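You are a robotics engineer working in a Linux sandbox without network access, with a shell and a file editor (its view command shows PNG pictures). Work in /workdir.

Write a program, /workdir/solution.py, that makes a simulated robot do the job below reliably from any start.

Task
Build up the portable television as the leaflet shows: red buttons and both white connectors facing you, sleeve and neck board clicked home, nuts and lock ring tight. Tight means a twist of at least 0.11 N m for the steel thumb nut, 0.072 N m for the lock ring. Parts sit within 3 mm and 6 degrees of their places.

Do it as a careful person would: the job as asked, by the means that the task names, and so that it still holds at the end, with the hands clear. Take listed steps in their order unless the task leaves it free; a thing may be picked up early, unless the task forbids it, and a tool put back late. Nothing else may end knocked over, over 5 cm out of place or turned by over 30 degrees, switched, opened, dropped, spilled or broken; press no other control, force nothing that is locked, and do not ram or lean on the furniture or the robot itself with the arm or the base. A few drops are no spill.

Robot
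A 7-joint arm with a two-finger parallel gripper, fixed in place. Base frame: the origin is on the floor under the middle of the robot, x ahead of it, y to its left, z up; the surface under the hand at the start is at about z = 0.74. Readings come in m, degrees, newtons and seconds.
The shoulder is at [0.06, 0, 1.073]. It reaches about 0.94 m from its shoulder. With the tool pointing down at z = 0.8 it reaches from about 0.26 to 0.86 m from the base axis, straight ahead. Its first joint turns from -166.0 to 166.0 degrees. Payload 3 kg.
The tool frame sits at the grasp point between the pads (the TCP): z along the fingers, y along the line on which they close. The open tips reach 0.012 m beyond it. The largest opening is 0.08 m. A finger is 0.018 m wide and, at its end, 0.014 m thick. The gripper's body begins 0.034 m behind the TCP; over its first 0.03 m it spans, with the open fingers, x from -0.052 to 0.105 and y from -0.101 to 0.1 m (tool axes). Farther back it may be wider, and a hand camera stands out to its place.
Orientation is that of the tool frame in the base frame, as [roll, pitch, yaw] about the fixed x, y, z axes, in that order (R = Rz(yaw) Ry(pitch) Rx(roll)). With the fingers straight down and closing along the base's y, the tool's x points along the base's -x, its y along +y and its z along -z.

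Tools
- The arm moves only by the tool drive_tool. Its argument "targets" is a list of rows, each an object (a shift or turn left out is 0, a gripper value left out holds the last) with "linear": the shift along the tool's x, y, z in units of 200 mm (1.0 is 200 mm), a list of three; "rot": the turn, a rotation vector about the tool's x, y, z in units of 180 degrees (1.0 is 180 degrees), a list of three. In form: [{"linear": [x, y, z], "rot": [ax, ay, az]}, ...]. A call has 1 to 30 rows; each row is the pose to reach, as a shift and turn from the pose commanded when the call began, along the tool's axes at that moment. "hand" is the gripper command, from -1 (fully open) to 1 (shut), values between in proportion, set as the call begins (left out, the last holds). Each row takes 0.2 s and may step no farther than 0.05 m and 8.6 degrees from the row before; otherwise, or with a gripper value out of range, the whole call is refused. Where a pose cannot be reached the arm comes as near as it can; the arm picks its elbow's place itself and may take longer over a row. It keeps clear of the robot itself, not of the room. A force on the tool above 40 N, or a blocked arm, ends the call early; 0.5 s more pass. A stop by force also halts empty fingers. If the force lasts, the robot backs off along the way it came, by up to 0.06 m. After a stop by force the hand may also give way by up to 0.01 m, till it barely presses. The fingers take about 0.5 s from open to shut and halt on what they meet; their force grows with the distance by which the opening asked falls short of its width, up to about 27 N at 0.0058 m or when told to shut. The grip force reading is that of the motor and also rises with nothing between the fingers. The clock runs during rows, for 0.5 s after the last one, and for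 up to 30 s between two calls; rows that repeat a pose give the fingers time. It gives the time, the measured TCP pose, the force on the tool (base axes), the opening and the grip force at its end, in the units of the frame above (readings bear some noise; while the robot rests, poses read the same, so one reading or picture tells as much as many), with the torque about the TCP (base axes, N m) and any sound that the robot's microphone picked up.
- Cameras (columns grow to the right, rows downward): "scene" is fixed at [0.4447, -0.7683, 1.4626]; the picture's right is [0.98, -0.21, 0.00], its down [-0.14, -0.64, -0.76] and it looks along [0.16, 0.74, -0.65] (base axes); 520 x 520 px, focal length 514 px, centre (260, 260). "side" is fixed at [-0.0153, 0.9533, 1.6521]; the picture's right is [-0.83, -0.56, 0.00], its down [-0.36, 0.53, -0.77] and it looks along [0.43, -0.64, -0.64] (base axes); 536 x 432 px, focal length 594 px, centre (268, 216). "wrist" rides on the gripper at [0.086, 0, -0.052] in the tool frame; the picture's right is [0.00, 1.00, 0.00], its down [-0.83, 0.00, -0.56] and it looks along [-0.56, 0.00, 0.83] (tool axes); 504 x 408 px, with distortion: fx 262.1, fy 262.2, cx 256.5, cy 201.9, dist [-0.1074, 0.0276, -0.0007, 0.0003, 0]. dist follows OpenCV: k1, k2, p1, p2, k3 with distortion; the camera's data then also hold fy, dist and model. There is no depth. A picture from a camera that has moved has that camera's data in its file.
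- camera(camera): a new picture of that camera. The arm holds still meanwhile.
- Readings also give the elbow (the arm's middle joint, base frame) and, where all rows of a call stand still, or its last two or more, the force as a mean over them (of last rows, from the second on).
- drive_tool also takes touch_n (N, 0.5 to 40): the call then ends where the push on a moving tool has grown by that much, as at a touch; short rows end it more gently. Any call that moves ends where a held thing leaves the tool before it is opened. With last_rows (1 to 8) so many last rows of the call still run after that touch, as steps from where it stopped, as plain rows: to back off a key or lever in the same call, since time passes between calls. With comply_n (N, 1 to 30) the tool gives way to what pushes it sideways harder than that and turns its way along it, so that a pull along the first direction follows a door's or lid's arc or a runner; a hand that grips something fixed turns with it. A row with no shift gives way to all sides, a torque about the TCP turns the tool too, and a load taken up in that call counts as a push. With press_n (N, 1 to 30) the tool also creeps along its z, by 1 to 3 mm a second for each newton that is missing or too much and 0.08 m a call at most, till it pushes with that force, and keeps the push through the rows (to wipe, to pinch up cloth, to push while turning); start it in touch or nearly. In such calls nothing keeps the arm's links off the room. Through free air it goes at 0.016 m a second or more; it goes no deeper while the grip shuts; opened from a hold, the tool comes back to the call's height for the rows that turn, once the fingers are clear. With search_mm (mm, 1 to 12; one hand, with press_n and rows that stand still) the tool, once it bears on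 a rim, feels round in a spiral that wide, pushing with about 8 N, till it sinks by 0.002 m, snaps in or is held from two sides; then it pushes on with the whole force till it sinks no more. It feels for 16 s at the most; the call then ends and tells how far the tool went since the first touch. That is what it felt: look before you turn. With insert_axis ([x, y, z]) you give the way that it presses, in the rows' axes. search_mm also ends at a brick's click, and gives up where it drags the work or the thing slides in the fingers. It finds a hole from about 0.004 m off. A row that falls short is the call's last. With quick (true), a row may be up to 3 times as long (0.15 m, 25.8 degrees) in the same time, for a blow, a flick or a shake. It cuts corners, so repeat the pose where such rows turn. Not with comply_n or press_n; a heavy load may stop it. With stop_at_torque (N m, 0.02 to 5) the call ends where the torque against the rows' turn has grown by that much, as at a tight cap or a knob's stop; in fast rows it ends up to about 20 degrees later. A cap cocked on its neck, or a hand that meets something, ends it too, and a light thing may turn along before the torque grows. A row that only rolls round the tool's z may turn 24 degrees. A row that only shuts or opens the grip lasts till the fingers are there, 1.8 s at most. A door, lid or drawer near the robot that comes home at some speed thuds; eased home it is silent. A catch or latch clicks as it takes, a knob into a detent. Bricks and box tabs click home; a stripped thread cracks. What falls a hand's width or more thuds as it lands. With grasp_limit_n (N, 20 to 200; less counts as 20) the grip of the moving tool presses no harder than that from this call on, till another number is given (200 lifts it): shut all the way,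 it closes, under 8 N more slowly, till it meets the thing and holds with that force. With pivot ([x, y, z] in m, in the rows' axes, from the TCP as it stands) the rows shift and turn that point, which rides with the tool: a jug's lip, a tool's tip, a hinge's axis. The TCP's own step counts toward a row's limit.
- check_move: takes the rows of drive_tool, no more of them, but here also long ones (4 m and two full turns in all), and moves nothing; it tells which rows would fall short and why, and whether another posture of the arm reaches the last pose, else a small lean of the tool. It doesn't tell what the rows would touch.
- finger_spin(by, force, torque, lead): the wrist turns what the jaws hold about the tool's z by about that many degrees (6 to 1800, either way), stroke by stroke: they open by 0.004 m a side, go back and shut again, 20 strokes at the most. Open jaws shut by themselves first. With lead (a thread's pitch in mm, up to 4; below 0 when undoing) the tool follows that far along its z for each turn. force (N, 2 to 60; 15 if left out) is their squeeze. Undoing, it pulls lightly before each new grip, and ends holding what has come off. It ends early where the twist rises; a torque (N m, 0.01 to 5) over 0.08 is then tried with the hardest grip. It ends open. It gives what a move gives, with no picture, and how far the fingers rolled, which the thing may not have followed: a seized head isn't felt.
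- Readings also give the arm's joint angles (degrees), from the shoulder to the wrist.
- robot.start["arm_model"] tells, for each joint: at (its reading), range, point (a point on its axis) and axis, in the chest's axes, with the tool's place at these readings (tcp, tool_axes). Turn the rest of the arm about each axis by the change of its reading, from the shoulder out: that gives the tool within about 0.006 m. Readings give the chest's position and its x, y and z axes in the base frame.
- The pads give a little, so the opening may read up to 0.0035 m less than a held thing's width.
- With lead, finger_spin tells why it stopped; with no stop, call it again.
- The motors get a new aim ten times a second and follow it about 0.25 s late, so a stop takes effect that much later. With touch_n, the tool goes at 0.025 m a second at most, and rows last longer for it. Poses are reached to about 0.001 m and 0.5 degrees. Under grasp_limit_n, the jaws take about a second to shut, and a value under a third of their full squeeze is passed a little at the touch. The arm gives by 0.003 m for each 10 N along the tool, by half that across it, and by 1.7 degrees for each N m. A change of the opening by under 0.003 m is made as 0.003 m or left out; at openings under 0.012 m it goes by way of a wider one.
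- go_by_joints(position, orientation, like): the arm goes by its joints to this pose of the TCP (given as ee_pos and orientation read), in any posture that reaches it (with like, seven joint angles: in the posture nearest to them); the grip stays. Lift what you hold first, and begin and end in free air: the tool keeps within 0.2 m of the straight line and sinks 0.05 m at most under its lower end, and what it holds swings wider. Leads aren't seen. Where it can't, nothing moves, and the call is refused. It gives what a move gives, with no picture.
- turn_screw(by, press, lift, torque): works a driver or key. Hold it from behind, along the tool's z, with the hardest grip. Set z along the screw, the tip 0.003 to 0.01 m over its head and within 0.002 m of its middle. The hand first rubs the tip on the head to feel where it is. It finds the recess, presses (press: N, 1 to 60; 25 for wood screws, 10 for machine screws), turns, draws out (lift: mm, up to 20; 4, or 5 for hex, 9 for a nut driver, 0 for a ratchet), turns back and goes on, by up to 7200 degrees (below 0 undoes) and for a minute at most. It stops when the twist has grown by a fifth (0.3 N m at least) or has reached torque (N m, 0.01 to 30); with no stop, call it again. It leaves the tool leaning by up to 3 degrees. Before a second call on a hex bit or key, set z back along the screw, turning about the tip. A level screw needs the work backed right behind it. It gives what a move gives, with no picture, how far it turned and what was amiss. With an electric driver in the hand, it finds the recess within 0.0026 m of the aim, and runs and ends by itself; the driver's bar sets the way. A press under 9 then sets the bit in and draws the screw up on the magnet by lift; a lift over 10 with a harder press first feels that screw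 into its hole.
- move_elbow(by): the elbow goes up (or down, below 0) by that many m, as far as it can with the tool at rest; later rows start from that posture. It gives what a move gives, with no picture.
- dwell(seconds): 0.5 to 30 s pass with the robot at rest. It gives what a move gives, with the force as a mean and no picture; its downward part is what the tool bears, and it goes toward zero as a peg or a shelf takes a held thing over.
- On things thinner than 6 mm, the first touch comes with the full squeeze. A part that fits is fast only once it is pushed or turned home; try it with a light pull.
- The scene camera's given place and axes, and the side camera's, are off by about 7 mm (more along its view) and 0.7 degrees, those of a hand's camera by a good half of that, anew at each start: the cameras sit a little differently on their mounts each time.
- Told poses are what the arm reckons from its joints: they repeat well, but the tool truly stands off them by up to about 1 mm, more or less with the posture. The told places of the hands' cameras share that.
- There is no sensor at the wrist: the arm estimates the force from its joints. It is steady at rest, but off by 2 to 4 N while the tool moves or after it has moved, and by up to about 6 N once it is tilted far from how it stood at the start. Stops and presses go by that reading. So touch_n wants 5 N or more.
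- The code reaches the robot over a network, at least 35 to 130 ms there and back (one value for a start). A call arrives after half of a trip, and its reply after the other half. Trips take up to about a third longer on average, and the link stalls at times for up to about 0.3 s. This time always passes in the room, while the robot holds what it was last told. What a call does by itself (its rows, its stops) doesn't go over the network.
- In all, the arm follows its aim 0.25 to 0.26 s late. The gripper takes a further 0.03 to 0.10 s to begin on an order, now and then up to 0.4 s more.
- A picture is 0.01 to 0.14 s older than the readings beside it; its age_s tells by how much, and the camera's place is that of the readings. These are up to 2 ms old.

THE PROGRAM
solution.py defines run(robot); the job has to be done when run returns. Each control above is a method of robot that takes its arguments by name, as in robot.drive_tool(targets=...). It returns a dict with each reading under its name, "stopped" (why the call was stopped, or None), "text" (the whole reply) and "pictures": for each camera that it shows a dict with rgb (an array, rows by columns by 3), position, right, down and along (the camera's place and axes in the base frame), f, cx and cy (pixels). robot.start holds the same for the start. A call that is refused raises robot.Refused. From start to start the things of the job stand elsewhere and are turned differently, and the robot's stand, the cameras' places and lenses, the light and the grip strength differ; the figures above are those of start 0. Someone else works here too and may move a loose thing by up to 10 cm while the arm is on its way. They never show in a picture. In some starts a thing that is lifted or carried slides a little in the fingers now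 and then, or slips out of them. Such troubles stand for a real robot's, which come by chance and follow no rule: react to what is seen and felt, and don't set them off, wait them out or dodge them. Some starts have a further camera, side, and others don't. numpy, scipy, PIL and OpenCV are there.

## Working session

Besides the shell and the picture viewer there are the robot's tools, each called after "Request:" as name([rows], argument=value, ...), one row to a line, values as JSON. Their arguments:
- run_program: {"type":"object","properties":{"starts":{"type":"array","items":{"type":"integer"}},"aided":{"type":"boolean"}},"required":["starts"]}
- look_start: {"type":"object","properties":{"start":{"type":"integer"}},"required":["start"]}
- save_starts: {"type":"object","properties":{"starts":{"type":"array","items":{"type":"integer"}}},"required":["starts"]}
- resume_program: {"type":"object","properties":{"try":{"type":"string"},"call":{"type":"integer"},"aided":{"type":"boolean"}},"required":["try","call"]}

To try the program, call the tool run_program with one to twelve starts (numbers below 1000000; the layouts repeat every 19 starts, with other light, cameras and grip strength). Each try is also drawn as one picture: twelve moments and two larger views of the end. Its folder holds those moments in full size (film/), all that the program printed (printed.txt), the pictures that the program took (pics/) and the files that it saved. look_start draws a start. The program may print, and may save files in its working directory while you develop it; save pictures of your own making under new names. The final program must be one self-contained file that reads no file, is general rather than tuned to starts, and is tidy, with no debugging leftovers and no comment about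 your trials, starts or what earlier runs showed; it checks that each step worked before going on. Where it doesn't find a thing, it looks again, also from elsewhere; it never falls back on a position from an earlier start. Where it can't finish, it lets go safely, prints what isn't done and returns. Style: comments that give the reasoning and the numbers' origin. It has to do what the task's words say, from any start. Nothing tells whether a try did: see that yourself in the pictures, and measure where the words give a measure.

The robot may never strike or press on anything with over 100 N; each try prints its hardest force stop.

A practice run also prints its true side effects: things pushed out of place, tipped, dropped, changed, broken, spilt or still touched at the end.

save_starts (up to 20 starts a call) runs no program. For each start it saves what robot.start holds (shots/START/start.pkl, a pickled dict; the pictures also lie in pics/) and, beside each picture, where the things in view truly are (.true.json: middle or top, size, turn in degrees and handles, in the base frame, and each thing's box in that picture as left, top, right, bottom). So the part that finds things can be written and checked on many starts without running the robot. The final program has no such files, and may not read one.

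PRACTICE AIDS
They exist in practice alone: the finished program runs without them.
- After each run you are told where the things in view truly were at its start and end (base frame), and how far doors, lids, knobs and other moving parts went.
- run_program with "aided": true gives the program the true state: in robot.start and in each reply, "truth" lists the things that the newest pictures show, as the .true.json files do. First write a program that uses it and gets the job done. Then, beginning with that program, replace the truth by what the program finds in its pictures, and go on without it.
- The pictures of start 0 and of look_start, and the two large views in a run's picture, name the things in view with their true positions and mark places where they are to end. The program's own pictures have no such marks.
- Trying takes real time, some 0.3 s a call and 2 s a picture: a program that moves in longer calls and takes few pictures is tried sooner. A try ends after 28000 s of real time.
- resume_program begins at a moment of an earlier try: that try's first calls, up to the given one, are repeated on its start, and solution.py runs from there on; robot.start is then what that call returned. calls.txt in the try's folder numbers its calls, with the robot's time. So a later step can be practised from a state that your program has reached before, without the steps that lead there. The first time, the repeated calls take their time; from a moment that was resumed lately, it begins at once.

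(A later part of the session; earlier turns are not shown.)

```bash
cd /workdir && cat src/0_head.py src/1_geom.py src/2_arm.py
```

```text
"""Builds up the portable television in the leaflet's order: button board, speaker, two thumb nuts,
degaussing loop, yoke, clamp, sleeve, two brown, two blue and two white rings, lock ring, neck board.

The guides have under 1 mm of play and the fixed cameras are off by 7 mm, so all seeing is done with
the hand camera. Each thing is described by a few simple solids, whose lines are laid over the edges in
the pictures; the set serves as the target that calibrates the camera on its mount. The same solids keep
hand and arm off everything.

A part is looked at closely, gripped, looked at again in the fingers, felt down its guide, clicked or
screwed home, and then checked in its seat. After any trouble the hand is emptied, the bench is surveyed
anew and the step is tried again.

Lengths are in m and angles in degrees, except where mm are named. Poses are 4 x 4 matrices.
"""
import contextlib
import functools
import itertools

import cv2
import numpy as np
from scipy.spatial.transform import Rotation

MM = 0.001
TABLE = 0.74        # the task's height of the bench
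UP = np.array([0.0, 0.0, 1.0])
PAIR = (-1, 1)


class Trouble(Exception):
    """A step did not work."""


# ---------------------------------------------------------------- poses

def pose(at=(0, 0, 0), yaw=0.0, tilt=0.0):
    """4 x 4 pose whose z leans by `tilt` towards the heading `yaw` (degrees)."""
    T = np.eye(4)
    T[:3, :3] = Rotation.from_euler("ZY", [yaw, tilt], degrees=True).as_matrix()
    T[:3, 3] = at
    return T


def tool_pose(at, yaw, tilt=0.0):
    """Fingers down; the hand leans towards `yaw`, its camera is on the opposite, upper side."""
    return pose(at, yaw, tilt) @ np.diag([-1.0, 1, -1, 1])


def moved(T, by):
    T = T.copy()
    T[:3, 3] += by
    return T


def raised(T, by):
    return moved(T, UP * by)


def inv(T):
    return np.linalg.inv(T)


def apply(T, points):
    """Points carried by a pose, or by each of a stack of poses."""
    return points @ np.swapaxes(T[..., :3, :3], -1, -2) + (T[..., None, :3, 3] if T.ndim > 2 else T[:3, 3])


def twist(x):
    """Pose from a shift (mm) and a rotation vector (degrees)."""
    T = np.eye(4)
    T[:3, :3] = cv2.Rodrigues(np.radians(x[3:6]))[0]
    T[:3, 3] = np.asarray(x[:3]) * MM
    return T


def untwist(T):
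    return np.r_[T[:3, 3] / MM, Rotation.from_matrix(T[:3, :3]).as_rotvec(degrees=True)]


def yaw_of(T):
    return np.degrees(np.arctan2(T[1, 0] - T[0, 1], T[0, 0] + T[1, 1]))


def tilt_of(T):
    return np.degrees(np.arccos(np.clip(T[2, 2], -1, 1)))


def wrap(angle, period=360):
    return (angle + period / 2) % period - period / 2


def heading(yaw):
    return np.array([np.cos(np.radians(yaw)), np.sin(np.radians(yaw)), 0.0])


def norm(v):
    return np.linalg.norm(v, axis=-1)


def dot(a, b):
    return (a * b).sum(-1, keepdims=True)


# ---------------------------------------------------------------- shapes

class Solid:
    """An upright body from z0 to z1, all in mm. Its outline is a circle (one radius) or a rounded
    rectangle (half length, half width, corner radius); `top` tapers it, `hole` pierces it.
    `lines` names what shows as a sharp line in pictures: t(op rim), b(ottom rim), s(ides), or of a
    rounded top rim only the f(ar part), which stands against the background."""

    def __init__(self, z0, z1, size, top=None, hole=None, at=(0, 0), yaw=0, lines="tbs"):
        three = np.ones(3) * MM
        self.z0, self.z1, self.lines = z0 * MM, z1 * MM, lines
        self.low = three * size
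        self.high = self.low if top is None else three * top
        self.hole = None if hole is None else three * hole
        self.frame = pose((at[0] * MM, at[1] * MM, 0), yaw)
        self.back = inv(self.frame)
        self.steep = np.cos(np.arctan2(np.abs(self.high - self.low)[:2].max(), self.z1 - self.z0))
        self.radius = max(norm(size[:2] - size[2]) + size[2] for size in (self.low, self.high))
        self.rims = {key: [self.outline(s, z) for s in (size, self.hole) if s is not None]
                     for key, size, z in (("b", self.low, self.z0), ("t", self.high, self.z1))}

    @staticmethod
    def flat_distance(p, size):
        corner = size[..., 2]
        u = np.abs(p[..., :2]) - size[..., :2] + corner[..., None]
        return norm(np.maximum(u, 0)) + np.minimum(u.max(-1), 0) - corner

    def outline(self, size, z):
        """Points round an outline at the height z, each with the outline's direction (n x 2 x 3)."""
        a, b, corner = size
        pieces = np.cumsum([0] + [np.pi / 2 * corner, 2 * (a - corner), np.pi / 2 * corner, 2 * (b - corner)] * 2)
        count = 2 * int(2 * np.sqrt(pieces[-1] / MM))
        s = (np.arange(count) + 0.5) / count * pieces[-1]
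        phi = np.interp(s, pieces, np.pi / 2 * np.array([0, 1, 1, 2, 2, 3, 3, 4, 4]))
        normals = np.c_[np.cos(phi), np.sin(phi), 0 * phi]
        x = np.interp(s, pieces, (a - corner) * np.array([1, 1, -1, -1, -1, -1, 1, 1, 1]))
        y = np.interp(s, pieces, (b - corner) * np.array([1, 1, 1, 1, -1, -1, -1, -1, 1]))
        points = apply(self.frame, np.c_[x, y, z + 0 * x] + corner * normals)
        return np.stack([points, np.cross(UP, normals) @ self.frame[:3, :3].T], 1)

    def edges(self, eye):
        """Its lines as seen from `eye`: the rims, and the sides where the view grazes them."""
        found = [rim for key in "tb" if key in self.lines for rim in self.rims[key]]
        if "f" in self.lines:
            rim = self.rims["t"][0]
            found.append(rim[np.cross(rim[:, 1], eye - rim[:, 0])[:, 2] > 0])
        if "s" in self.lines:
            phi = np.radians(np.arange(1, 360, 2))
            n = np.c_[np.cos(phi), np.sin(phi), 0 * phi]
            low, high = (np.sign(n) * (size - size[2]) + n * size[2] + UP * z
                         for size, z in ((self.low, self.z0), (self.high, self.z1)))
            facing = dot(np.cross(np.cross(UP, n), high - low), apply(self.back, eye) - low)[:, 0] > 0
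            count = int(1.5 * np.sqrt((self.z1 - self.z0) / MM))
            for k in np.flatnonzero(facing != np.roll(facing, 1)):
                a, b = apply(self.frame, np.array([low[k], high[k]]))
                points = np.linspace(a, b, count + 2)[1:-1]
                found.append(np.stack([points, 0 * points + (b - a) / norm(b - a)], 1))
        return found

    def hides(self, points, eye):
        """Which points it hides from `eye`. Lines on its own skin count as seen."""
        p = apply(self.back, points)
        ray = apply(self.back, eye) - p
        first, last = np.clip(np.sort((np.array([self.z0, self.z1]) - p[:, 2:]) / ray[:, 2:]), 0, 1).T
        nearest = np.clip(-dot(p[:, :2], ray[:, :2])[:, 0] / norm(ray[:, :2]) ** 2, first, last)
        hidden = ((last - first) * norm(ray) > 0.1 * MM) & (norm(p[:, :2] + nearest[:, None] * ray[:, :2]) < self.radius)
        if hidden.any():
            s = p[hidden, None] + np.c_[np.linspace(first, last, 5).T, nearest][hidden, :, None] * ray[hidden, None]
            size = self.low + (s[..., 2:] - self.z0) / (self.z1 - self.z0) * (self.high - self.low)
            inside = self.flat_distance(s, size).min(1) < -0.05 * MM
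            hidden[hidden] = inside if self.hole is None else inside & (self.flat_distance(s, self.hole).max(1) > 0.05 * MM)
        return hidden

    def distance(self, points):
        """Signed distance of points (in the frame of the thing) from the surface."""
        p = apply(self.back, points)
        share = np.clip((p[..., 2:] - self.z0) / (self.z1 - self.z0), 0, 1)
        side = self.flat_distance(p, self.low + share * (self.high - self.low)) * self.steep
        if self.hole is not None:
            side = np.maximum(side, -self.flat_distance(p, self.hole))
        end = np.maximum(self.z0 - p[..., 2], p[..., 2] - self.z1)
        return np.hypot(np.maximum(side, 0), np.maximum(end, 0)) + np.minimum(np.maximum(side, end), 0)


class Thing:
    """Solids at a pose (None until it is found). Its origin is the middle of its foot.
    `period`: the turn after which it looks the same, 0 if it is round.
    `tint`: a radius and height on its top (mm), and the shares of red and blue in the colour there."""

    def __init__(self, name, solids, at=None, period=360, tint=None):
        self.name, self.solids, self.pose, self.period, self.tint = name, solids, at, period, tint
        self.skin = np.concatenate([rims[0][::3, 0] for s in solids for rims in s.rims.values()])
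        self.reach = max(norm(s.frame[:2, 3]) + s.radius for s in solids)
        self.height = max(s.z1 for s in solids)

    def edges(self, eye):
        return np.concatenate([e for s in self.solids for e in s.edges(apply(inv(self.pose), eye))])

    def hides(self, points, eye):
        back = inv(self.pose)
        return np.any([s.hides(apply(back, points), apply(back, eye)) for s in self.solids], axis=0)

    def distance(self, points, far=np.inf):
        """Distance of base-frame points; those clearly beyond `far` are given that value."""
        p = apply(inv(self.pose), points)
        near = (norm(p[..., :2]) < self.reach + far) & (p[..., 2] < self.height + far)
        out = np.broadcast_to(far, near.shape).astype(float)
        if near.any():
            out[near] = np.min([s.distance(p[near]) for s in self.solids], axis=0)
        return out


# ---------------------------------------------------------------- the arm

# Link lengths and joint ranges as robot.start["arm_model"] gives them.
SHOULDER = np.array([0.06, 0.0, 1.073])
UPPER, FORE, CRANK, WRIST, TOOL = 0.316, 0.384, 0.0825, 0.088, 0.207
LIMITS = np.array([[-164, 164], [-99, 99], [-164, 164], [6, 174], [-164, 164], [-33, 179], [-209, 119]])


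def turned(v, axis, degrees):
    a = np.radians(degrees)[..., None]
    return v * np.cos(a) + np.cross(axis, v) * np.sin(a)


def angle(a, b, axis):
    return np.degrees(np.arctan2(dot(np.cross(a, b), axis), dot(a, b)))[..., 0]


def forward(q):
    """Tool poses, joint axes and points on these axes, for rows of joint angles."""
    axes = [np.broadcast_to([0.0, 1, 0], (len(q), 3)), np.broadcast_to(UP, (len(q), 3))]
    for k in range(7):
        axes.append(turned(axes[-2], axes[-1], q[:, k]))
    _, _, _, a3, a4, a5, a6, z, y = axes
    elbow = SHOULDER + UPPER * a3 + CRANK * np.cross(a4, a3)
    wrist = elbow + FORE * a5 - CRANK * np.cross(a4, a5)
    flange = wrist + WRIST * np.cross(z, a6)
    T = np.tile(np.eye(4), (len(q), 1, 1))
    T[:, :3] = np.stack([np.cross(y, z), y, z, flange + TOOL * z], -1)
    return T, np.stack(axes[1:8], 1), np.stack([SHOULDER + 0 * z] * 3 + [elbow, wrist, wrist, flange], 1)


def postures(T, step=3.0):
    """Joint angles that reach the tool pose T: closed form for each sampled angle of the last joint."""
    y, z = T[:3, 1], T[:3, 2]
    flange = T[:3, 3] - TOOL * z - SHOULDER
    q7 = wrap(angle(np.cross(flange, z), y, z) + np.arange(-180, 180, step) + 45) - 45
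    a6 = turned(y, z, -q7)
    u = np.cross(z, a6)
    d = flange - WRIST * u
    upper, fore = np.hypot(UPPER, CRANK), np.hypot(FORE, CRANK)
    found = []
    with np.errstate(invalid="ignore"):
        q4 = (np.arctan2(CRANK, UPPER) + np.arctan2(CRANK, FORE)
              + np.arccos((dot(d, d) - upper ** 2 - fore ** 2) / (2 * upper * fore)))
        along = FORE + UPPER * np.cos(q4) + CRANK * np.sin(q4)
        across = CRANK * (np.cos(q4) - 1) - UPPER * np.sin(q4)
        for bend, side in itertools.product((-1, 1), (1, -1)):
            q6 = np.arctan2(dot(d, u), dot(d, z)) + bend * np.arccos(along / np.hypot(dot(d, u), dot(d, z)))
            a5 = np.cos(q6) * z + np.sin(q6) * u
            x5 = (d - along * a5) / across
            a4, a3 = np.cross(a5, x5), np.cos(q4) * a5 - np.sin(q4) * x5
            q1 = np.arctan2(side * a3[:, 1], side * a3[:, 0])
            a2 = np.c_[-np.sin(q1), np.cos(q1), 0 * q1]
            found.append(np.c_[np.degrees(np.c_[q1, side * np.arccos(a3[:, 2])]), angle(a2, a4, a3),
                               np.degrees(q4), angle(a4, a6, a5), np.degrees(q6), q7])
        q = np.concatenate(found)
        return q[in_range(q)]


def in_range(q):
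    return ((q > LIMITS[:, 0] + 2) & (q < LIMITS[:, 1] - 2)).all(-1)


def strain(q):
    """What a posture is worth avoiding, in degrees of travel: a swivelled elbow, a twisted forearm,
    a joint near its end, and a straight wrist, from which small moves swing the arm far."""
    spare = np.minimum(q - LIMITS[:, 0], LIMITS[:, 1] - q).min(1)
    return np.abs(q[:, 2]) + 0.3 * np.abs(q[:, 4]) + 4 * np.maximum(0, 12 - spare) + 2 * np.maximum(0, 20 - q[:, 5])


def between(A, B, step, turn):
    """Poses on the straight way from A to B, at most `step` (m) and `turn` (degrees) apart."""
    x = untwist(inv(A) @ B)
    n = int(max(norm(x[:3]) * MM / step, norm(x[3:]) / turn) - 1e-6) + 1
    return [A @ twist(x * k / n) for k in range(1, n + 1)]


def follow(q, T):
    """Where drive_tool takes the joints for a small step to T: the least change that gets there.
    Also tells which postures did get there."""
    for _ in range(4):
        now, axes, points = forward(q)
        error = np.c_[T[:3, 3] - now[:, :3, 3], np.cross(now[:, :3, :3], T[None, :3, :3], axis=1).sum(2) / 2]
        J = np.concatenate([np.cross(axes, now[:, None, :3, 3] - points), axes], 2)
        step = J @ np.linalg.solve(J.swapaxes(1, 2) @ J + 1e-6 * np.eye(6), error[..., None])
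        q = q + np.degrees(step[..., 0])
    return q, in_range(q) & (norm(error) < 2 * MM)


def hand_balls(opening):
    """Balls (x, y, z, radius in the tool frame) that fill the hand, from the task's figures and its
    outline in the pictures: its body with the box on its back, camera and flange, and its fingers."""
    balls = [(x, y, -44, 10) for x in (-10, 10) for y in np.linspace(-91, 91, 14)]
    balls += [(0, y, z, r) for z, r in ((-62, 25), (-88, 31)) for y in np.linspace(r - 102, 102 - r, 7)]
    balls += [(-42, y, z, 11) for y in (-20, 0, 20) for z in (-58, -72, -86)]
    balls += [(95, 0, -68, 23), (68, 0, -82, 12), (48, 0, -88, 12), (0, -68, -132, 28), (0, 0, -135, 48)]
    finger = [(x, y, 8, 4) for x in (-5, 5) for y in (4, 10)] + [(x, 7, z, 7) for x in (-2, 2) for z in (3, -4)]
    finger += [(0, 12, -16, 9), (0, 17, -27, 10)]
    fingers = [(x, side * (opening / MM / 2 + y), z, r) for side in PAIR for x, y, z, r in finger]
    return np.array(balls) * MM, np.array(fingers) * MM


def link_balls(axes, points):
    """Balls that fill wrist, forearm and elbow. The forearm joins the wrist from one side,
    where it stands out by 0.13 m."""
    a5, a6, z = axes[:, 4], axes[:, 5], axes[:, 6]
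    elbow, wrist, flange = points[:, 3], points[:, 4], points[:, 6]
    balls = [(flange + z * 0.02, 50), (flange - z * 0.03, 52), ((flange + wrist) / 2, 55), (elbow, 90)]
    balls += [(wrist + (side * a6 - back * a5) * MM, r) for back, side, r in
              ((0, 0, 58), (0, 40, 58), (0, 80, 58), (60, 80, 48), (120, 70, 45), (180, 40, 55), (240, 0, 64), (310, 0, 66))]
    return np.stack([b[0] for b in balls], 1), np.array([b[1] for b in balls]) * MM


class Arm:
    """Moves the hand among the known things and keeps track of what it holds."""

    def __init__(self, robot):
        self.robot = robot
        self.things = []
        self.edge = -1.0        # x of the table's near edge; until it is seen, the table is everywhere
        self.load = None        # the thing in the fingers
        self.grasp = None       # its pose in the tool frame
        self.read(robot.start)
        self.aim = self.pose    # drive_tool's rows count from the commanded pose, not the measured one

    def read(self, reply):
        """Take in a reply. A lost load or a collision ends whatever step is under way."""
        self.pose = np.eye(4)
        self.pose[:3, :3] = Rotation.from_euler("xyz", reply["orientation"], degrees=True).as_matrix()
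        self.pose[:3, 3] = reply["ee_pos"]
        self.q = np.array([reply["joint angles"]], float)
        self.opening, self.force, self.torque = reply["opening"], np.array(reply["wrist_force"]), np.array(reply["torque"])
        self.text, self.stopped = reply.get("text") or "", reply.get("stopped")
        if self.load:
            self.load.pose = self.pose @ self.grasp
            if "left the tool" in self.text or self.opening < self.load.width - 4 * MM:       # the pads give 3.5 mm
                self.load, self.aim = None, self.pose
                raise Trouble("it slipped from the fingers")
        if "passed its limit" in self.text or "blocked" in (self.stopped or ""):
            self.aim = self.pose
            raise Trouble("the arm met something")

    # ---- room

    def room(self, centres, radii, skip=()):
        """Least gap between balls (rows x balls x 3) and the things, for each row; 0.05 m is plenty."""
        gap = np.full(centres.shape[:-1], 0.05)
        for thing in self.things:
            if thing.pose is not None and thing is not self.load and thing not in skip:
                gap = np.minimum(gap, thing.distance(centres, radii + 0.05) - radii)
        return gap.min(-1)

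    def over_table(self, centres, radii):
        return (np.hypot(np.maximum(self.edge - centres[..., 0], 0), np.maximum(centres[..., 2] - TABLE, 0)) - radii).min(-1)

    def hand_room(self, T, opening, touch=()):
        """Room of the hand at the poses T; its fingers may touch the things in `touch`."""
        body, fingers = ((apply(T, balls[:, :3]), balls[:, 3]) for balls in hand_balls(opening))
        return np.min([self.room(*body), self.over_table(*body), self.room(*fingers, touch)], axis=0)

    def arm_room(self, q):
        centres, radii = link_balls(*forward(q)[1:])
        return np.minimum(self.room(centres, radii), self.over_table(centres, radii))

    def whole_room(self, q):
        T = forward(q)[0]
        gap = np.minimum(self.arm_room(q), self.hand_room(T, self.opening))
        if self.load:
            points = apply(T @ self.grasp, self.load.skin)
            gap = np.min([gap, self.room(points, np.zeros(points.shape[1])), points[..., 2].min(-1) - TABLE], axis=0)
        return gap

    def posture(self, T, *then):
        """The posture at T from which straight moves through `then` keep the links clearest of
        everything, and of equally good ones the plainest and nearest. None if there is none that
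        keeps 8 mm off, which is about how well the balls match the links."""
        first = q = postures(T)
        if not len(q):
            return None
        gap, cost, gone = self.arm_room(q), strain(q), np.abs(first - self.q).max(1)
        for A, B in zip((T,) + then, then):
            for step in between(A, B, 0.04, 12):
                (q, reached), last = follow(q, step), q
                gap = np.where(reached, np.minimum(gap, self.arm_room(q)), -1)
                cost, gone = np.maximum(cost, strain(q)), gone + np.abs(q - last)[:, :4].sum(1)
        cost += 0.3 * gone + ((0.05 - gap) / MM) ** 2 / 10
        best = np.argmin(np.where(gap > 0.008, cost, np.inf))
        return first[best:best + 1] if gap[best] > 0.008 else None

    # ---- moves

    def line(self, *poses, step=0.045, turn=8.0, wait=0, opening=None, **options):
        """Straight moves through the poses, after `wait` rows at rest. True if nothing ended them early.
        The steps keep just under drive_tool's limits of 0.05 m and 8.6 degrees a row."""
        start = self.aim
        path = [start] * wait + [P for A, B in zip((start,) + poses, poses) for P in between(A, B, step, turn)]
        if opening is not None:
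            options["hand"] = float(np.clip(1 - opening / 0.04, -1, 1))
        for first in range(0, len(path), 30):
            part = path[first:first + 30]
            rows = [untwist(inv(self.aim) @ P) for P in part]
            self.read(self.robot.drive_tool(
                targets=[{"linear": (x[:3] / 200).tolist(), "rot": (x[3:] / 180).tolist()} for x in rows], **options))
            if "on the row's line" in self.text:        # a touch: the robot's aim is now as far along as the tool got
                way = part[-1][:3, 3] - self.aim[:3, 3]
                self.aim = moved(self.aim, way * ((self.pose - self.aim)[:3, 3] @ way) / max(way @ way, 1e-12))
            elif self.stopped or "out of reach" in self.text or "press_n" in options:
                self.aim = self.pose
            else:
                self.aim = part[-1]
                continue
            return False
        return True

    def roll(self, T, **options):
        """To T, which differs mainly by a turn about the tool's z. Rows that only roll may be three times as fast."""
        steps = untwist(inv(self.aim) @ T)
        if norm(steps[[0, 1, 3, 4]]) > 0.01:
            self.line(T @ pose(yaw=-yaw_of(inv(self.aim) @ T)))
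        return self.line(T, turn=23, **options)

    def fingers(self, opening, **options):
        self.line(wait=1, opening=opening, **options)

    def swing(self, q, T=None):
        """By the joints to the posture q. go_by_joints refuses wide or sagging ways, so these are halved."""
        places = forward(np.linspace(self.q[0], q[0], 9))[0][:, :3, 3]
        T = forward(q)[0][0] if T is None else T
        if (places[:, 2].min() > places[[0, -1], 2].min() - 0.03
                and norm(places - np.linspace(places[0], places[-1], 9)).max() < 0.15):
            try:
                self.read(self.robot.go_by_joints(
                    position=T[:3, 3].tolist(), like=q[0].tolist(),
                    orientation=Rotation.from_matrix(T[:3, :3]).as_euler("xyz", degrees=True).tolist()))
                self.aim = self.pose if self.stopped else T
                return not self.stopped
            except self.robot.Refused:
                if np.abs(q - self.q).max() < 15:
                    return self.line(T)
        return self.swing((self.q + q) / 2) and self.swing(q, T)

    def climb(self, T, q):
        """Poses and postures straight above T, in steps of 0.03 m."""
        stairs = [(T, q)]
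        while stairs[-1][0][2, 3] < 1.2:
            T = raised(T, 0.03)
            q, reached = follow(q, T)
            if not reached[0] or self.arm_room(q)[0] < 0.004:
                break
            stairs.append((T, q))
        return stairs

    def free(self, *postures):
        """Whether the joints can go through these postures. The gap asked for grows from each end
        of the way, since the ends may lie in tight places."""
        path = np.concatenate([np.linspace(a[0], b[0], 25) for a, b in zip(postures, postures[1:])])
        places = forward(path)[0][:, :3, 3]
        gone = np.minimum(norm(places - places[0]), norm(places - places[-1]))
        return (self.whole_room(path) > np.minimum(0.004 + 0.3 * gone, 0.025)).all()

    def travel(self, T, *then):
        """Go to T: up as far as needed, across by the joints, and down. If that is blocked,
        by way of a plain posture high above the table."""
        q = self.posture(T, *then)
        if q is None:
            raise Trouble("a place is out of reach")
        ups, downs = self.climb(self.aim, self.q), self.climb(T, q)
        halfway = (self.q + q)[0] / 2
        plain = np.array([[np.degrees(np.arctan2(*(self.aim + T)[1::-1, 3])), -20, 0, 110, 0, 90, halfway[6]]])
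        pairs = sorted(itertools.product(range(len(ups)), range(len(downs))),
                       key=lambda n: sum(n) + 2 * np.count_nonzero(n) + 0.1 * abs(n[0] - n[1]))
        for via, (i, k) in itertools.product(([], [plain]), pairs):
            (A, qa), (B, qb) = ups[i], downs[k]
            if self.free(qa, *via, qb):
                if (not i or self.line(A)) and all(map(self.swing, via)) and self.swing(qb, B) and (not k or self.line(T)):
                    return
                raise Trouble("a move was stopped")
        raise Trouble("there is no free way")
```

```bash
cd /workdir && sed -n 1,330p src/5_job.py
```

```text
# ---------------------------------------------------------------- the job

# Camera places (x, y) and hand headings, 0.4 m over the table: a round about the middle of the arm's
# reach, so that what the tube hides in one picture shows in others.
ROUND = [(0.46, 0.28, 80), (0.42, 0.03, 90), (0.42, -0.27, 90), (0.42, -0.55, 70), (0.52, -0.36, 0),
         (0.72, -0.42, 90), (0.70, -0.10, -80), (0.70, 0.18, -80), (0.62, 0.45, -60), (0.52, 0.22, 0)]
BENCH, BENCH_HALF = pose((0.6, -0.03, TABLE)), (0.38, 0.58)     # what these pictures cover
SQUARE = range(-30, 31, 3)              # headings at which the big things may stand
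MOUNT = (4, 4, 4, 0.5, 0.5, 0.5)        # by how much the hand camera's told place is off
BACK = pose((0, 0, -0.05))              # from a grip to the look before it
TIPS = 0.012                            # by which the fingertips reach beyond the TCP
# The share of its lines on edges from which a thing counts as seen: from afar, half hidden, and close by.
FAR, PARTLY, NEAR = 0.12, 0.22, 0.3

# Offsets (mm, along the tool's x and y) at which a part is tried again after it has caught on its guide.
# The guides have 0.75 to 1 mm of play, and the pads centre a part along y but not along x.
FEELING = [(0, 0), (0.8, 0), (-0.8, 0), (0, 0.8), (0, -0.8), (1.6, 0), (-1.6, 0),
           (0.9, 0.9), (-0.9, -0.9), (0.9, -0.9), (-0.9, 0.9), (2.4, 0), (-2.4, 0)]

LOOP_END, LOOP_SIDE = 0.09, 0.073       # from the loop's middle to the rods of its short and long sides
# The TCP's y and z in the set's frame (mm), and the hand's lean, as it lays the loop: 7 mm or more off the neck.
LANYARD = [(-110, 430, 0), (-110, 256, 0), (0, 256, 10), (38, 256, 25), (44, 210, 36), (48, 165, 42),
           (65, 135, 43), (81, 100, 41), (87, 78, 38)]


def hand_yaw(T):
    return yaw_of(T @ tool_pose((0, 0, 0), 0))


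def awkward(T):
    """The cost of a hand's heading. Near the end of the last joint's range the whole arm has to twist."""
    off = abs(wrap(hand_yaw(T) + LIMITS[6].mean() - np.degrees(np.arctan2(T[1, 3], T[0, 3]))))
    return 0.02 * off + 60 * (off > 150)


class Job:
    def __init__(self, robot):
        self.robot, self.arm, self.troubles = robot, Arm(robot), (Trouble, robot.Refused)
        self.set, self.pegs, self.parts = television(), peg_board(), loose_parts()
        named = {part.name: part for part in self.parts}
        self.board, self.loop = named["button board"], named["degaussing loop"]
        self.leaflet, self.tray, self.wall = leaflet(), tray(), wall()
        self.things = self.arm.things
        self.things += [self.set, self.pegs, *self.parts, self.leaflet, self.tray, self.wall]
        self.eye = Eye(self.things)

    # ---- looking

    def look(self):
        self.arm.read(self.robot.dwell(seconds=0.5))        # the arm still settles after a fast move
        view = View(self.robot.camera(camera="wrist")["pictures"]["wrist"], self.arm.pose, self.arm.opening)
        if self.eye.mount is not None:
            self.eye.place(view)
        return view

    def look_round(self, turn):
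        """Pictures of the whole bench. Until the set is found, anything may stand anywhere, as high as it."""
        unknown = [Thing("unknown", [Solid(0, 245, (400, 800, 0))], BENCH)] * (self.set.pose is None)
        self.things += unknown
        views = []
        try:
            for x, y, yaw in ROUND:
                self.arm.travel(tool_pose((x, y, TABLE + 0.4), yaw + turn, 10) @ pose((-0.086, 0, 0.052)))
                views.append(self.look())
        finally:
            for thing in unknown:
                self.things.remove(thing)
        return views

    def look_round_neck(self):
        """Pictures from four sides of the neck. Errors of the camera's mount turn with the hand, the set
        does not, so both can be told apart; and the arm stands as it will when it puts parts there."""
        poses = [self.set.pose @ tool_pose((0, 0, 0.27 + 0.03 * bool(self.arm.load)), yaw) for yaw in (-90, 0, 90, 170)]
        self.arm.travel(*poses)
        views = []
        for T in poses:
            self.arm.roll(T)
            views.append(self.look())
        return views

    def put_set(self, at):
        self.set.pose = at
        for part in self.parts:
            if part.placed is not None:
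                part.pose = at @ part.seat

    def fit_set(self, views, spans, mount=(0,) * 6):
        sure = self.eye.fit(self.set, views, (5, 5, 0, 0, 0, 1), spans, mount)
        self.put_set(self.set.pose)
        return sure

    def set_shift(self, view):
        """The set is loose. By how much one picture has it off its place; it is not moved on so little evidence."""
        last = self.set.pose
        sure, seen = self.fit_set([view], (6, 4, 3, 2)), self.set.pose
        self.put_set(last)
        if sure < FAR:
            raise Trouble("the set is not where it was")
        return norm(apply(seen, self.set.skin) - apply(last, self.set.skin)).max()

    def survey(self, turn=0):
        """Find the set, what stands about it, and the parts that are still loose."""
        eye, last = self.eye, self.set.pose
        views = self.look_round(turn)
        mount = MOUNT if last is None else (0,) * 6
        if last is None:
            eye.settle(views)
        fits = []
        for guess in [next(eye.guesses(self.set, views, BENCH, BENCH_HALF, 0.006, SQUARE))] + [last] * (last is not None):
            self.put_set(guess)
            fits.append((self.fit_set(views, (10, 7, 5, 3, 2), mount), self.set.pose))
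        sure, at = max(fits, key=lambda fit: fit[0])
        self.put_set(at if sure > FAR else last)
        if sure <= FAR:
            raise Trouble("the set is not to be seen")
        if last is None:
            self.find_fixtures(views)
        views += self.look_round_neck()
        self.fit_set(views, (4, 3, 2, 1.5), mount)
        self.find_parts([part for part in self.parts if part.placed is None and part is not self.arm.load], views)

    def find_fixtures(self, views):
        """The peg board, and what the arm has to keep off: leaflet, tray, the table's edge and the wall.
        The leaflet also tells the colour of the light."""
        eye = self.eye
        behind = moved(self.set.pose, (0.26, 0, 0)), (0.14, 0.5)
        for thing, area in ((self.pegs, (BENCH, BENCH_HALF)), (self.leaflet, behind), (self.tray, (BENCH, (0.38, 0.7)))):
            thing.pose = next(g for g in eye.guesses(thing, views, *area, 0.004, SQUARE) if eye.vacant(thing, g))
            eye.fit(thing, views, (5, 5, 0, 0, 0, 2), (5, 3, 2))
        eye.white = 3 * eye.colour(self.leaflet, PAPER, views)
        across = eye.plan(views, BENCH, (125, 100), 0.004, None)[..., 0].mean(0)
        x = BENCH[0, 3] + np.arange(-125, 126) * 0.004
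        self.arm.edge = x[np.argmax(across * (x < 0.35))]
        self.wall.pose = pose((x[np.argmax(across * (x > 0.97))], 0, TABLE))

    def find_parts(self, parts, views):
        """Large parts first, so that no small one takes a rim of theirs for its own.
        Rings are sought on their pegs, and like all else on the table if they are not there."""
        for part in parts:
            part.pose = None
        for part in sorted(parts, key=lambda p: max(s.radius for s in p.solids))[::-1]:
            if part is self.board:      # seen from above it is only a line; the look before the grip checks it
                part.pose = self.pegs.pose @ RACK
                continue
            on_peg = part.period and part.name.endswith("ring")
            if on_peg and self.eye.find(part, views, raised(self.pegs.pose, PEG_LEVEL), 0.11, tries=6) > PARTLY:
                continue
            if self.eye.find(part, views, BENCH, BENCH_HALF, tries=4) < FAR:
                part.pose = None

    def see(self, part):
        """A close look at where the part was last seen. Gives how far it lies from there (mm)."""
        last, view, leeway = part.pose, self.look(), (3, 3, 0, 0, 0, 5 * bool(part.period))
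        sure = self.eye.track(part, view, leeway, [(*4 * heading(a), 0, 0, 0) for a in range(0, 360, 60)])
        if part.body == "round":
            self.eye.aim(part, view)
        if part.period:
            turns = (-24, -12, 12, 24) + (90, 180, -90) * (part.body == "square")
            sure = self.eye.track(part, view, leeway, [(0, 0, 0, 0, 0, turn) for turn in turns])
        if sure < (PARTLY if part is self.board else NEAR):     # the rack hides the board's lower half
            raise Trouble("it is not where it was")
        return norm(apply(part.pose, part.skin) - apply(last, part.skin)).max() / MM

    # ---- taking

    def seats(self, part, grasp, gap=2):
        """Tool poses at which the part is as low in its seat as the hand is to bring it, best first."""
        low = raised(self.set.pose @ part.seat, part.low - part.seat[2, 3])
        down = np.array([low @ pose(yaw=yaw) @ inv(grasp) for yaw in range(0, 360, part.period or 15)])
        best = 40 if part.period else 120       # a round part may have to be turned, clockwise
        for T in sorted(down[self.arm.hand_room(down, part.width + 8 * MM, self.parts) > gap * MM],
                        key=lambda T: abs(wrap(hand_yaw(T) - best))):
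            if self.arm.posture(raised(T, part.entry + 0.012 - part.low), T) is not None:
                yield T

    def grips(self, part, at, shapes):
        """Of grips given as (heading, tilt, slide off the middle, cost), those that the hand can reach on
        the part if it lies at `at`, best first: the tool pose in the part's frame, and the opening.
        Leaning fingers reach lower with their corners, so their TCP keeps 17 mm over the table."""
        height = max(part.grip, TABLE + TIPS + MM - at[2, 3])
        grips = np.array([tool_pose(UP * max(height, 0.017 * bool(tilt)) + heading(yaw) * slide, yaw, tilt)
                          for yaw, tilt, slide, _ in shapes])
        way = [at @ grips @ pose((0, 0, -back)) for back in (0, 0.025, 0.05)] + [pose(UP * 0.03) @ at @ grips]
        options = []
        for spare in (16, 8):
            opening = min(part.width + spare * MM, 0.078)
            room = np.min([self.arm.hand_room(T, opening, [part]) for T in way], axis=0) / MM
            options += [(cost + 2 * max(0, 12 - r) - spare / 2 + awkward(at @ G), G, opening)
                        for (yaw, _, _, cost), G, r in zip(shapes, grips, room) if r > 2 and (spare == 16 or yaw in part.turns)]
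        for _, G, opening in sorted(options, key=lambda o: o[0]):
            if self.arm.posture(at @ G @ BACK, at @ G, raised(at @ G, 0.04)) is not None:
                yield G, opening

    def direct_grip(self, part, at):
        """An upright, square grip with which the part can go straight to its seat, or None."""
        mark = part.solids[-1].frame[:3, 3] * (part.body == "round")    # best on the camera's side, where it shows
        grips = self.grips(part, at, [(yaw, 0, 0, 15 * bool(part.period and yaw % 90) + 40 * (heading(yaw) @ mark > MM))
                                      for yaw in part.turns])
        return next((g for g in grips if next(self.seats(part, inv(g[0])), None) is not None), None)

    def any_grip(self, part):
        """A grip that will do to fetch the part out of a far or tight place: leaning, askew or off its middle."""
        skews = {(yaw + skew) % 360: abs(skew) for skew in (15, -15, 10, -10, 5, -5, 0) for yaw in part.turns}
        shapes = [(yaw, tilt, slide, abs(tilt) + skew + 20 * bool(slide)) for yaw, skew in skews.items()
                  for tilt in (0, 10, -10, 20, -20, 25, 30, 35, 40, 45, 50) for slide in (0, part.slack)]
        for grip in self.grips(part, part.pose, shapes):
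            return grip
        raise Trouble("the hand cannot get at it")

    def pick(self, part):
        """Lift the part. True if the grip suits its seat. The grip is planned anew if the close look
        finds the part farther off than the open fingers allow for."""
        arm = self.arm
        for _ in range(3):
            direct = self.direct_grip(part, part.pose)
            G, opening = direct or self.any_grip(part)
            arm.fingers(opening)
            arm.travel(part.pose @ G @ BACK, part.pose @ G, raised(part.pose @ G, 0.04))
            if self.see(part) < 5:
                break
        self.grip(part, G)
        arm.line(raised(arm.aim, 0.01), step=0.005)
        arm.line(raised(arm.aim, 0.03))
        return direct is not None

    def grip(self, part, G):
        """Go on to the tool pose G on the part and shut the fingers; they draw it to the middle between them."""
        arm, T = self.arm, part.pose @ G
        arm.line(T @ pose((0, 0, -0.025)))
        flat = T[2, 3] < TABLE + TIPS + 2 * MM and T[0, 3] > arm.edge
        if not arm.line(raised(T, 2 * MM * flat), touch_n=10):
            raise Trouble("the fingers met something")
        if flat:        # the told height is good to 1 mm only, and fingers that shut on the table jam
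            arm.line(raised(T, -8 * MM), step=0.001, touch_n=6)
            arm.line(raised(arm.aim, MM))
        arm.fingers(0, grasp_limit_n=200)
        if not -3 * MM < arm.opening - part.width < 10 * MM:
            raise Trouble("the fingers did not get it")
        arm.load, arm.grasp = part, inv(arm.pose) @ part.pose
        arm.grasp[1, 3] = inv(G)[1, 3]

    def release(self, spare=8):
        self.arm.load = None
        self.arm.fingers(self.arm.opening + spare * MM)

    def put_down(self, part):
        """Stand the held part on a free place before the set, turned so that it can be gripped upright."""
        arm, grasp = self.arm, self.arm.grasp
        places = np.array([(x, y, TABLE + 0.01) for x in (0.4, 0.43, 0.46) for y in np.arange(-0.4, 0.41, 0.04)])
        room = np.min([t.distance(places, 0.2) for t in self.things if t.pose is not None and t is not part], axis=0)
        for place in places[np.argsort(norm(places - (0.44, part.pose[1, 3], TABLE)) * 0.1 - np.minimum(room, 0.11))[:8]]:
            hands = [pose(place - UP * 0.01, yaw) @ inv(grasp) for yaw in range(0, 360, 15)]
            # So near the robot, fingers that point away from it would fold the wrist through its straight line.
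            for T in sorted(hands, key=lambda T: 500 * T[0, 2] + abs(wrap(hand_yaw(T) - 40))):
                at = T @ grasp
                if (arm.hand_room(np.array([T, T @ BACK]), part.width + 0.016).min() > 3 * MM
                        and arm.posture(raised(T, 0.04), T, T @ BACK) is not None and self.direct_grip(part, at)):
                    arm.travel(raised(T, 0.04), T, T @ BACK)
                    arm.line(raised(T, 0.015))      # it may hang lower in the fingers than thought
                    arm.line(raised(T, -1 * MM), step=0.002, touch_n=6)
                    self.release(12)
                    part.pose = at
                    arm.line(arm.aim @ BACK)
                    return
        raise Trouble("there is no free place to put it down")

    def take(self, part):
        """Get the part into the hand in a grip that suits its seat, if need be by way of a nearer place."""
        for _ in range(3):
            if self.arm.load is part or self.pick(part):
                return
            self.put_down(part)
        raise Trouble("it cannot be gripped upright")

    # ---- putting

    def bring(self, part):
        """Carry the part over its seat and see how it sits in the fingers, in which it may have sunk or turned.
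        Gives the tool pose at the seat. One that has sunk by 3 mm hangs by too little to be pushed."""
        arm, gripped = self.arm, self.arm.grasp
        T = next(self.seats(part, gripped, gap=0), None)
        if T is None:
            raise Trouble("it cannot reach its seat in this grip")
        arm.travel(raised(T, part.entry + 0.012 - part.low), T)
        view, turns = self.look(), bool(part.period) and part.body != "round"      # the fingers hide a lug or connector
        self.set_shift(view)
        slides = [(0, 0, z, 0, 0, 0) for z in (-2, 2, 5, 8)] + [(0, 0, 0, 0, 0, a) for a in (-20, -10, 10, 20) if turns]
        seen = self.eye.track(part, view, (1, 0.3, 1, 0, 0, 3 * turns), slides, arm.pose) > PARTLY
        if seen:
            arm.grasp = inv(view.hand.pose) @ part.pose
        if part is not self.board and (not seen or norm((arm.grasp - gripped)[:3, 3]) > 3 * MM):
            raise Trouble("it has slid in the fingers")
        return T @ gripped @ inv(arm.grasp)

    def lower(self, part, T):
        """Feel the part down its guide to the tool pose T. One that has caught on the guide's end
        stops 8 mm or more too high; it is lifted off and tried a little to one side."""
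        arm = self.arm
        above = part.entry - part.low
        for x, y in FEELING:
            tried = T @ pose((x * MM, y * MM, 0))
            arm.line(raised(tried, above + 3 * MM))
            arm.line(tried, step=0.002, touch_n=6)
            above = arm.pose[2, 3] - T[2, 3]
            if above < 5 * MM and (not part.thread or self.start_thread(part)):
                return
            above = max(above, 5 * MM)
            arm.line(raised(arm.aim, T[2, 3] + above + 3 * MM - arm.aim[2, 3]))
        arm.line(raised(T, part.entry + 0.012 - part.low))
        raise Trouble("it does not go down to its seat")

    def stroke(self, part):
        """The hand's headings in the set's frame from and to which it can turn the part, the present one within them."""
        arm = self.arm
        now = hand_yaw(inv(self.set.pose) @ arm.aim)
        yaws = now + np.arange(-130, 131, 2)
        hands = np.array([self.set.pose @ part.seat @ tool_pose(UP * part.thread.grip, yaw) for yaw in yaws])
        barred = arm.hand_room(hands, part.width + 8 * MM, self.parts) < 6 * MM
        barred |= np.abs(arm.q[0, 6] + now - yaws - LIMITS[6].mean()) > np.ptp(LIMITS[6]) / 2 - 20
        first = min([now + 110, *yaws[barred & (yaws > now)] - 2])
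        return first, now, max([first - 160, *yaws[barred & (yaws < now)] + 2])

    def start_thread(self, part):
        """Give the held part a first turn. True if it then stands a light pull: the arm gives by 0.4 mm
        a newton, so the hand stays behind if the part is fast, and 2.5 mm do not lift the set."""
        arm = self.arm
        _, now, last = self.stroke(part)
        start = arm.aim
        arm.roll(raised(start, -0.5 * MM - part.thread.pitch * (now - last) / 360) @ pose(yaw=now - last))
        down = arm.pose[2, 3]
```

```bash
cd /workdir && sed -n 331,600p src/5_job.py
```

```text
        arm.line(raised(arm.aim, down + 2.5 * MM - arm.aim[2, 3]))
        fast = arm.pose[2, 3] - down < 1.2 * MM
        if fast:
            arm.line(raised(arm.aim, -2.5 * MM))
            part.thread.turn -= now - last
        else:
            arm.roll(raised(start, 4 * MM))
        return fast

    def click(self):
        """Push until the part snaps in. The arm gives by 0.5 mm a newton here, and the catches take 18 N."""
        arm = self.arm
        for _ in range(10):
            if "snap" in arm.text:
                return
            if arm.force[2] > 30:
                break
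            arm.line(raised(arm.aim, -0.002))
        raise Trouble("it did not click")

    def screw(self, part):
        """Turn the part home stroke by stroke, then on until it takes its torque. The long strokes of
        finger_spin would swing the hand into the tube, so it only does the last bit, where it feels the twist."""
        arm, thread = self.arm, part.thread
        first, _, last = self.stroke(part)

        def hand(yaw):
            return self.set.pose @ part.seat @ tool_pose(UP * (thread.grip + thread.pitch * thread.turn / 360), yaw)

        self.release(6)
        while thread.turn > 10:
            stroke = min(first - last, thread.turn)
            arm.roll(hand(last + stroke))
            arm.fingers(0, grasp_limit_n=20)
            if abs(arm.opening - part.width) > 3 * MM:
                raise Trouble("it is not on its thread")
            thread.turn -= stroke
            arm.roll(hand(last))
            self.release(6)
        for torque in [thread.torque] * 3 + [0.8 * thread.torque] * 9:      # a weak grip slips before the full torque
            arm.roll(hand(first))
            arm.read(self.robot.finger_spin(by=float(min(first - last - 20, 85)), force=30, torque=torque))
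            arm.aim = arm.pose
            if "rose to the torque" in arm.text:
                return
        raise Trouble("it does not get tight")

    def in_seat(self, part):
        """Whether the picture shows the part in its seat. If the set seems to have shifted, it is measured anew."""
        views = [self.look()]
        if self.set_shift(views[0]) > 2.5 * MM:
            self.fit_set(self.look_round_neck(), (10, 7, 5, 3, 2, 1.5))
        seat = part.pose
        sure = self.eye.fit(part, views, (1, 1, 2, 2, 2, 4 * bool(part.period)), (4, 3, 2, 1.5))
        off, part.pose = untwist(inv(seat) @ part.pose), seat
        return sure > PARTLY and norm(off[:3]) < 3 and norm(off[3:5]) < 5

    def square_up(self, part):
        """Nothing on the neck holds a part's heading, and it may turn in the fingers or as it drops. So pinch its
        connector, lug or tabs from both sides: that turns them square, and the opening shows that it has."""
        arm, (at, yaw, tilt, width) = self.arm, part.pinch
        T = self.set.pose @ tool_pose(np.array(at) * MM, yaw, tilt)
        arm.fingers((width + 32) * MM)
        arm.travel(T @ BACK, T)
        if not arm.line(T, step=0.005, touch_n=10):
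            raise Trouble("the fingers met something")
        arm.fingers(0, grasp_limit_n=20)
        off = arm.opening - width * MM
        self.release(12)
        arm.line(wait=5, opening=(width + 1) * MM)      # easing a squeeze can flick a light part; this sweeps it back
        self.release(12)
        arm.line(T @ BACK)
        if abs(off) > 2 * MM:
            raise Trouble("it does not turn square")

    def take_again(self, part):
        """Go back to a part that was let go on its guide. True if it needs the hand, which then holds it as before."""
        arm, T = self.arm, self.set.pose @ part.placed
        arm.fingers(part.width + 8 * MM)
        arm.travel(raised(T, 0.05), T)
        if not part.thread and self.in_seat(part):
            return False
        part.placed, part.pose = None, T @ arm.grasp
        self.grip(part, inv(arm.grasp))
        return True

    def mount(self, part):
        """Any part but the loop, from where it lies, or from where an earlier attempt left it on its guide."""
        arm = self.arm
        if part.placed is None:
            self.take(part)
            self.lower(part, self.bring(part))
            if part.snaps:
                self.click()
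        if arm.load or self.take_again(part):
            part.placed = inv(self.set.pose) @ arm.aim
            if part.thread:
                self.screw(part)
            else:
                self.release()
            arm.line(raised(arm.aim, 0.05))
            if not self.in_seat(part):
                raise Trouble("it is not in its seat")
        if part.pinch:
            self.square_up(part)

    # ---- the loop

    def drag_way(self, loop):
        """The grip on a short side of the loop, and the tool poses by which it is dragged until that
        side stands 0.04 m out over the table's edge: of the ways the arm can go, the clearest and straightest."""
        arm, ways = self.arm, []
        for side, y in itertools.product(PAIR, (0.41, 0.35, 0.47)):
            G = tool_pose((0, side * LOOP_END, loop.grip), 90 * side - 90)
            start = loop.pose @ G
            halfway = moved(start, (arm.edge + 0.16, y - 0.05, TABLE) - loop.pose[:3, 3])
            way = [raised(T, 0.01) for T in (start, halfway, tool_pose((arm.edge - 0.04, y, TABLE + loop.grip), 75))]
            path = np.array([start] + [T for A, B in zip(way, way[1:]) for T in between(A, B, 0.02, 8)])
            rod = apply(raised(np.eye(4), -0.01) @ path @ inv(G), loop.skin)
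            gap = np.minimum(arm.room(rod, np.zeros(len(loop.skin)), [loop]), arm.hand_room(path, 0.025, [loop]))
            turn = abs(wrap(hand_yaw(start) - 75))
            ways.append((turn + 300 * abs(y - 0.41) + 2e4 * np.maximum(0, 0.012 - gap).sum(), G, way))
        for _, G, way in sorted(ways, key=lambda way: way[0]):
            if arm.posture(raised(way[0], 0.08), raised(way[0], -0.01), *way) is not None:
                return G, way
        raise Trouble("the hand cannot get at it")

    def drag(self, loop):
        """Off the bare table the fingertips only just catch the 8 mm rod, and it rolls out of them as the loop
        droops. So drag it until it overhangs the table's edge, where it can be taken deep in the pads' groove."""
        arm = self.arm
        arm.fingers(0.025)
        for _ in range(3):
            G, way = self.drag_way(loop)
            arm.travel(raised(way[0], 0.08), loop.pose @ G, *way)
            if self.see(loop) < 8:
                break
        self.grip(loop, G)
        arm.line(raised(arm.aim, 0.01))
        arm.line(*way[1:], step=0.03)
        arm.line(raised(arm.aim, -0.009))
        self.release(17)
        loop.pose = way[-1] @ inv(raised(G, 0.01))
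        arm.line(raised(arm.aim, 0.09))
        self.see(loop)

    def lay(self, loop):
        """Take the loop by its overhanging side, leaning by 40 degrees as the hand has to beside the neck,
        and lay it over the neck like a lanyard: far side first, the hand close by the neck."""
        arm = self.arm
        side = min(PAIR, key=lambda side: side * loop.pose[0, 1])
        far = pose((0, -side * LOOP_END, 0.002), 90 * side)
        grips = [far @ pose(tilt=-rise) @ pose((2 * LOOP_END, 0, 0), 0, 40) @ tool_pose((0, 0, 0), -90) for rise in (0, 20, 40)]
        arc = [loop.pose @ G for G in grips]
        arm.travel(loop.pose @ tool_pose((0, side * LOOP_END, 0.04), 90 * side - 90), arc[0] @ pose((0, 0, -0.025)), *arc)
        self.grip(loop, grips[0])
        arm.line(*arc[1:], raised(arc[-1], 0.1))
        path = [self.set.pose @ twist([0, y, z, -lean, 0, 0]) @ tool_pose((0, 0, 0), 0) for y, z, lean in LANYARD]
        arm.travel(*path)
        arm.line(*path[1:3], step=0.03)
        loop.placed = inv(self.set.pose) @ path[-1]     # from here on it is round the neck
        arm.line(*path[3:], step=0.03)
        self.release(15)
        arm.line(arm.aim @ BACK)

    def at_rod(self, side, out, z):
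        """The tool pose with the fingertips z mm high and `out` mm outside the loop's rod on one side of the tube."""
        lean = {0: -20, 180: -10}.get(side, 0)      # on the long sides an upright hand would touch the tube
        reach = LOOP_SIDE + 2 * MM if lean else LOOP_END        # leaning fingertips stand farther in than the TCP
        return self.set.pose @ tool_pose(heading(side) * (reach + out * MM) + UP * (z + 12) * MM, side + 180, lean)

    def press_rod(self, side):
        """Feel with shut fingers for the loop's rod on one side of the tube, and give its height over its
        seat. The rod may have come to rest on the tube's rim, 54 mm high; then it is wiped off outwards."""
        arm, hand = self.arm, functools.partial(self.at_rod, side)
        arm.travel(hand(0, 90), hand(6, 44))
        if arm.line(hand(0, 57), step=0.003, touch_n=5):
            arm.line(hand(6, 57))
        else:
            arm.line(moved(arm.aim, (hand(6, 0) - hand(0, 0))[:3, 3]), step=0.002)
        arm.line(hand(6, 42), step=0.002, touch_n=6)
        height = arm.pose[2, 3] - hand(6, 48)[2, 3]
        arm.line(hand(6, 90))
        return height

    def nudge_rod(self, side):
        """The loop has over 2 mm of play. Push it towards the middle with the fingers' edge, which
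        meets a rod that is in its place at just under 13 mm: half a finger and half the rod."""
        arm, hand = self.arm, functools.partial(self.at_rod, side)
        arm.travel(hand(18, 90), hand(18, 39))
        if arm.line(hand(18, 55)) and arm.line(hand(18, 39), touch_n=6):
            arm.line(hand(12.8, 39), step=0.002, touch_n=6)
        arm.line(hand(18, 42), hand(18, 90))

    def mount_loop(self, loop):
        """Black on the dark shell, a loop that hangs on the tube's rim looks like one that is down on
        the lugs. So its short sides are checked by touch; if one is high, all sides are pressed first."""
        if loop.placed is None:
            self.drag(loop)
            self.lay(loop)
        self.arm.fingers(0)
        self.fit_set(self.look_round_neck(), (10, 7, 5, 3, 2, 1.5))
        for sides in ((90, -90), (180, 0, 90, -90)):
            heights = np.array([self.press_rod(side) for side in sides][-2:])
            if np.abs(heights).max() < 3 * MM:
                self.nudge_rod(-90)
                return self.nudge_rod(90)
        if heights.max() < -3 * MM:
            loop.placed = None
        raise Trouble("it is not down on the lugs")

    # ---- the whole

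    def let_go(self):
        """Empty the hand without dropping anything, and draw it back."""
        arm = self.arm
        if arm.load and arm.load.placed is not None:
            arm.load = None
        if arm.load and arm.load is not self.loop:
            with contextlib.suppress(*self.troubles):
                return self.put_down(arm.load)
        with contextlib.suppress(*self.troubles):
            if arm.load:
                arm.line(raised(arm.aim, TABLE + 0.014 - arm.aim[2, 3]), touch_n=6)
        with contextlib.suppress(*self.troubles):
            self.release()
            arm.line(arm.aim @ BACK)

    def build(self):
        """Mount the parts in the leaflet's order. After any trouble, empty the hand and look at everything
        anew, from other sides than before. Gives up after a few troubles with the same part."""
        known = False
        for part in self.parts:
            for attempt in range(8):
                try:
                    if not known:
                        self.survey((0, 25, -25)[attempt % 3])
                        known = True
                    if part.pose is None:
                        raise Trouble("it is not to be seen")
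                    if not part.fitted:
                        (self.mount_loop if part is self.loop else self.mount)(part)
                    part.fitted = True
                    break
                except self.troubles as trouble:
                    print(f"{part.name}: {trouble}")
                    if self.arm.load is not self.board:     # that would fall flat, and could not be taken up again
                        self.let_go()
                    known = False
            else:
                return self.let_go()


def run(robot):
    job = Job(robot)
    job.build()
    with contextlib.suppress(*job.troubles):
        job.arm.line(raised(job.arm.aim, 0.08))
    left = [part.name for part in job.parts if not part.fitted]
    print("Not done: " + ", ".join(left) if left else "The television is built up.")
```

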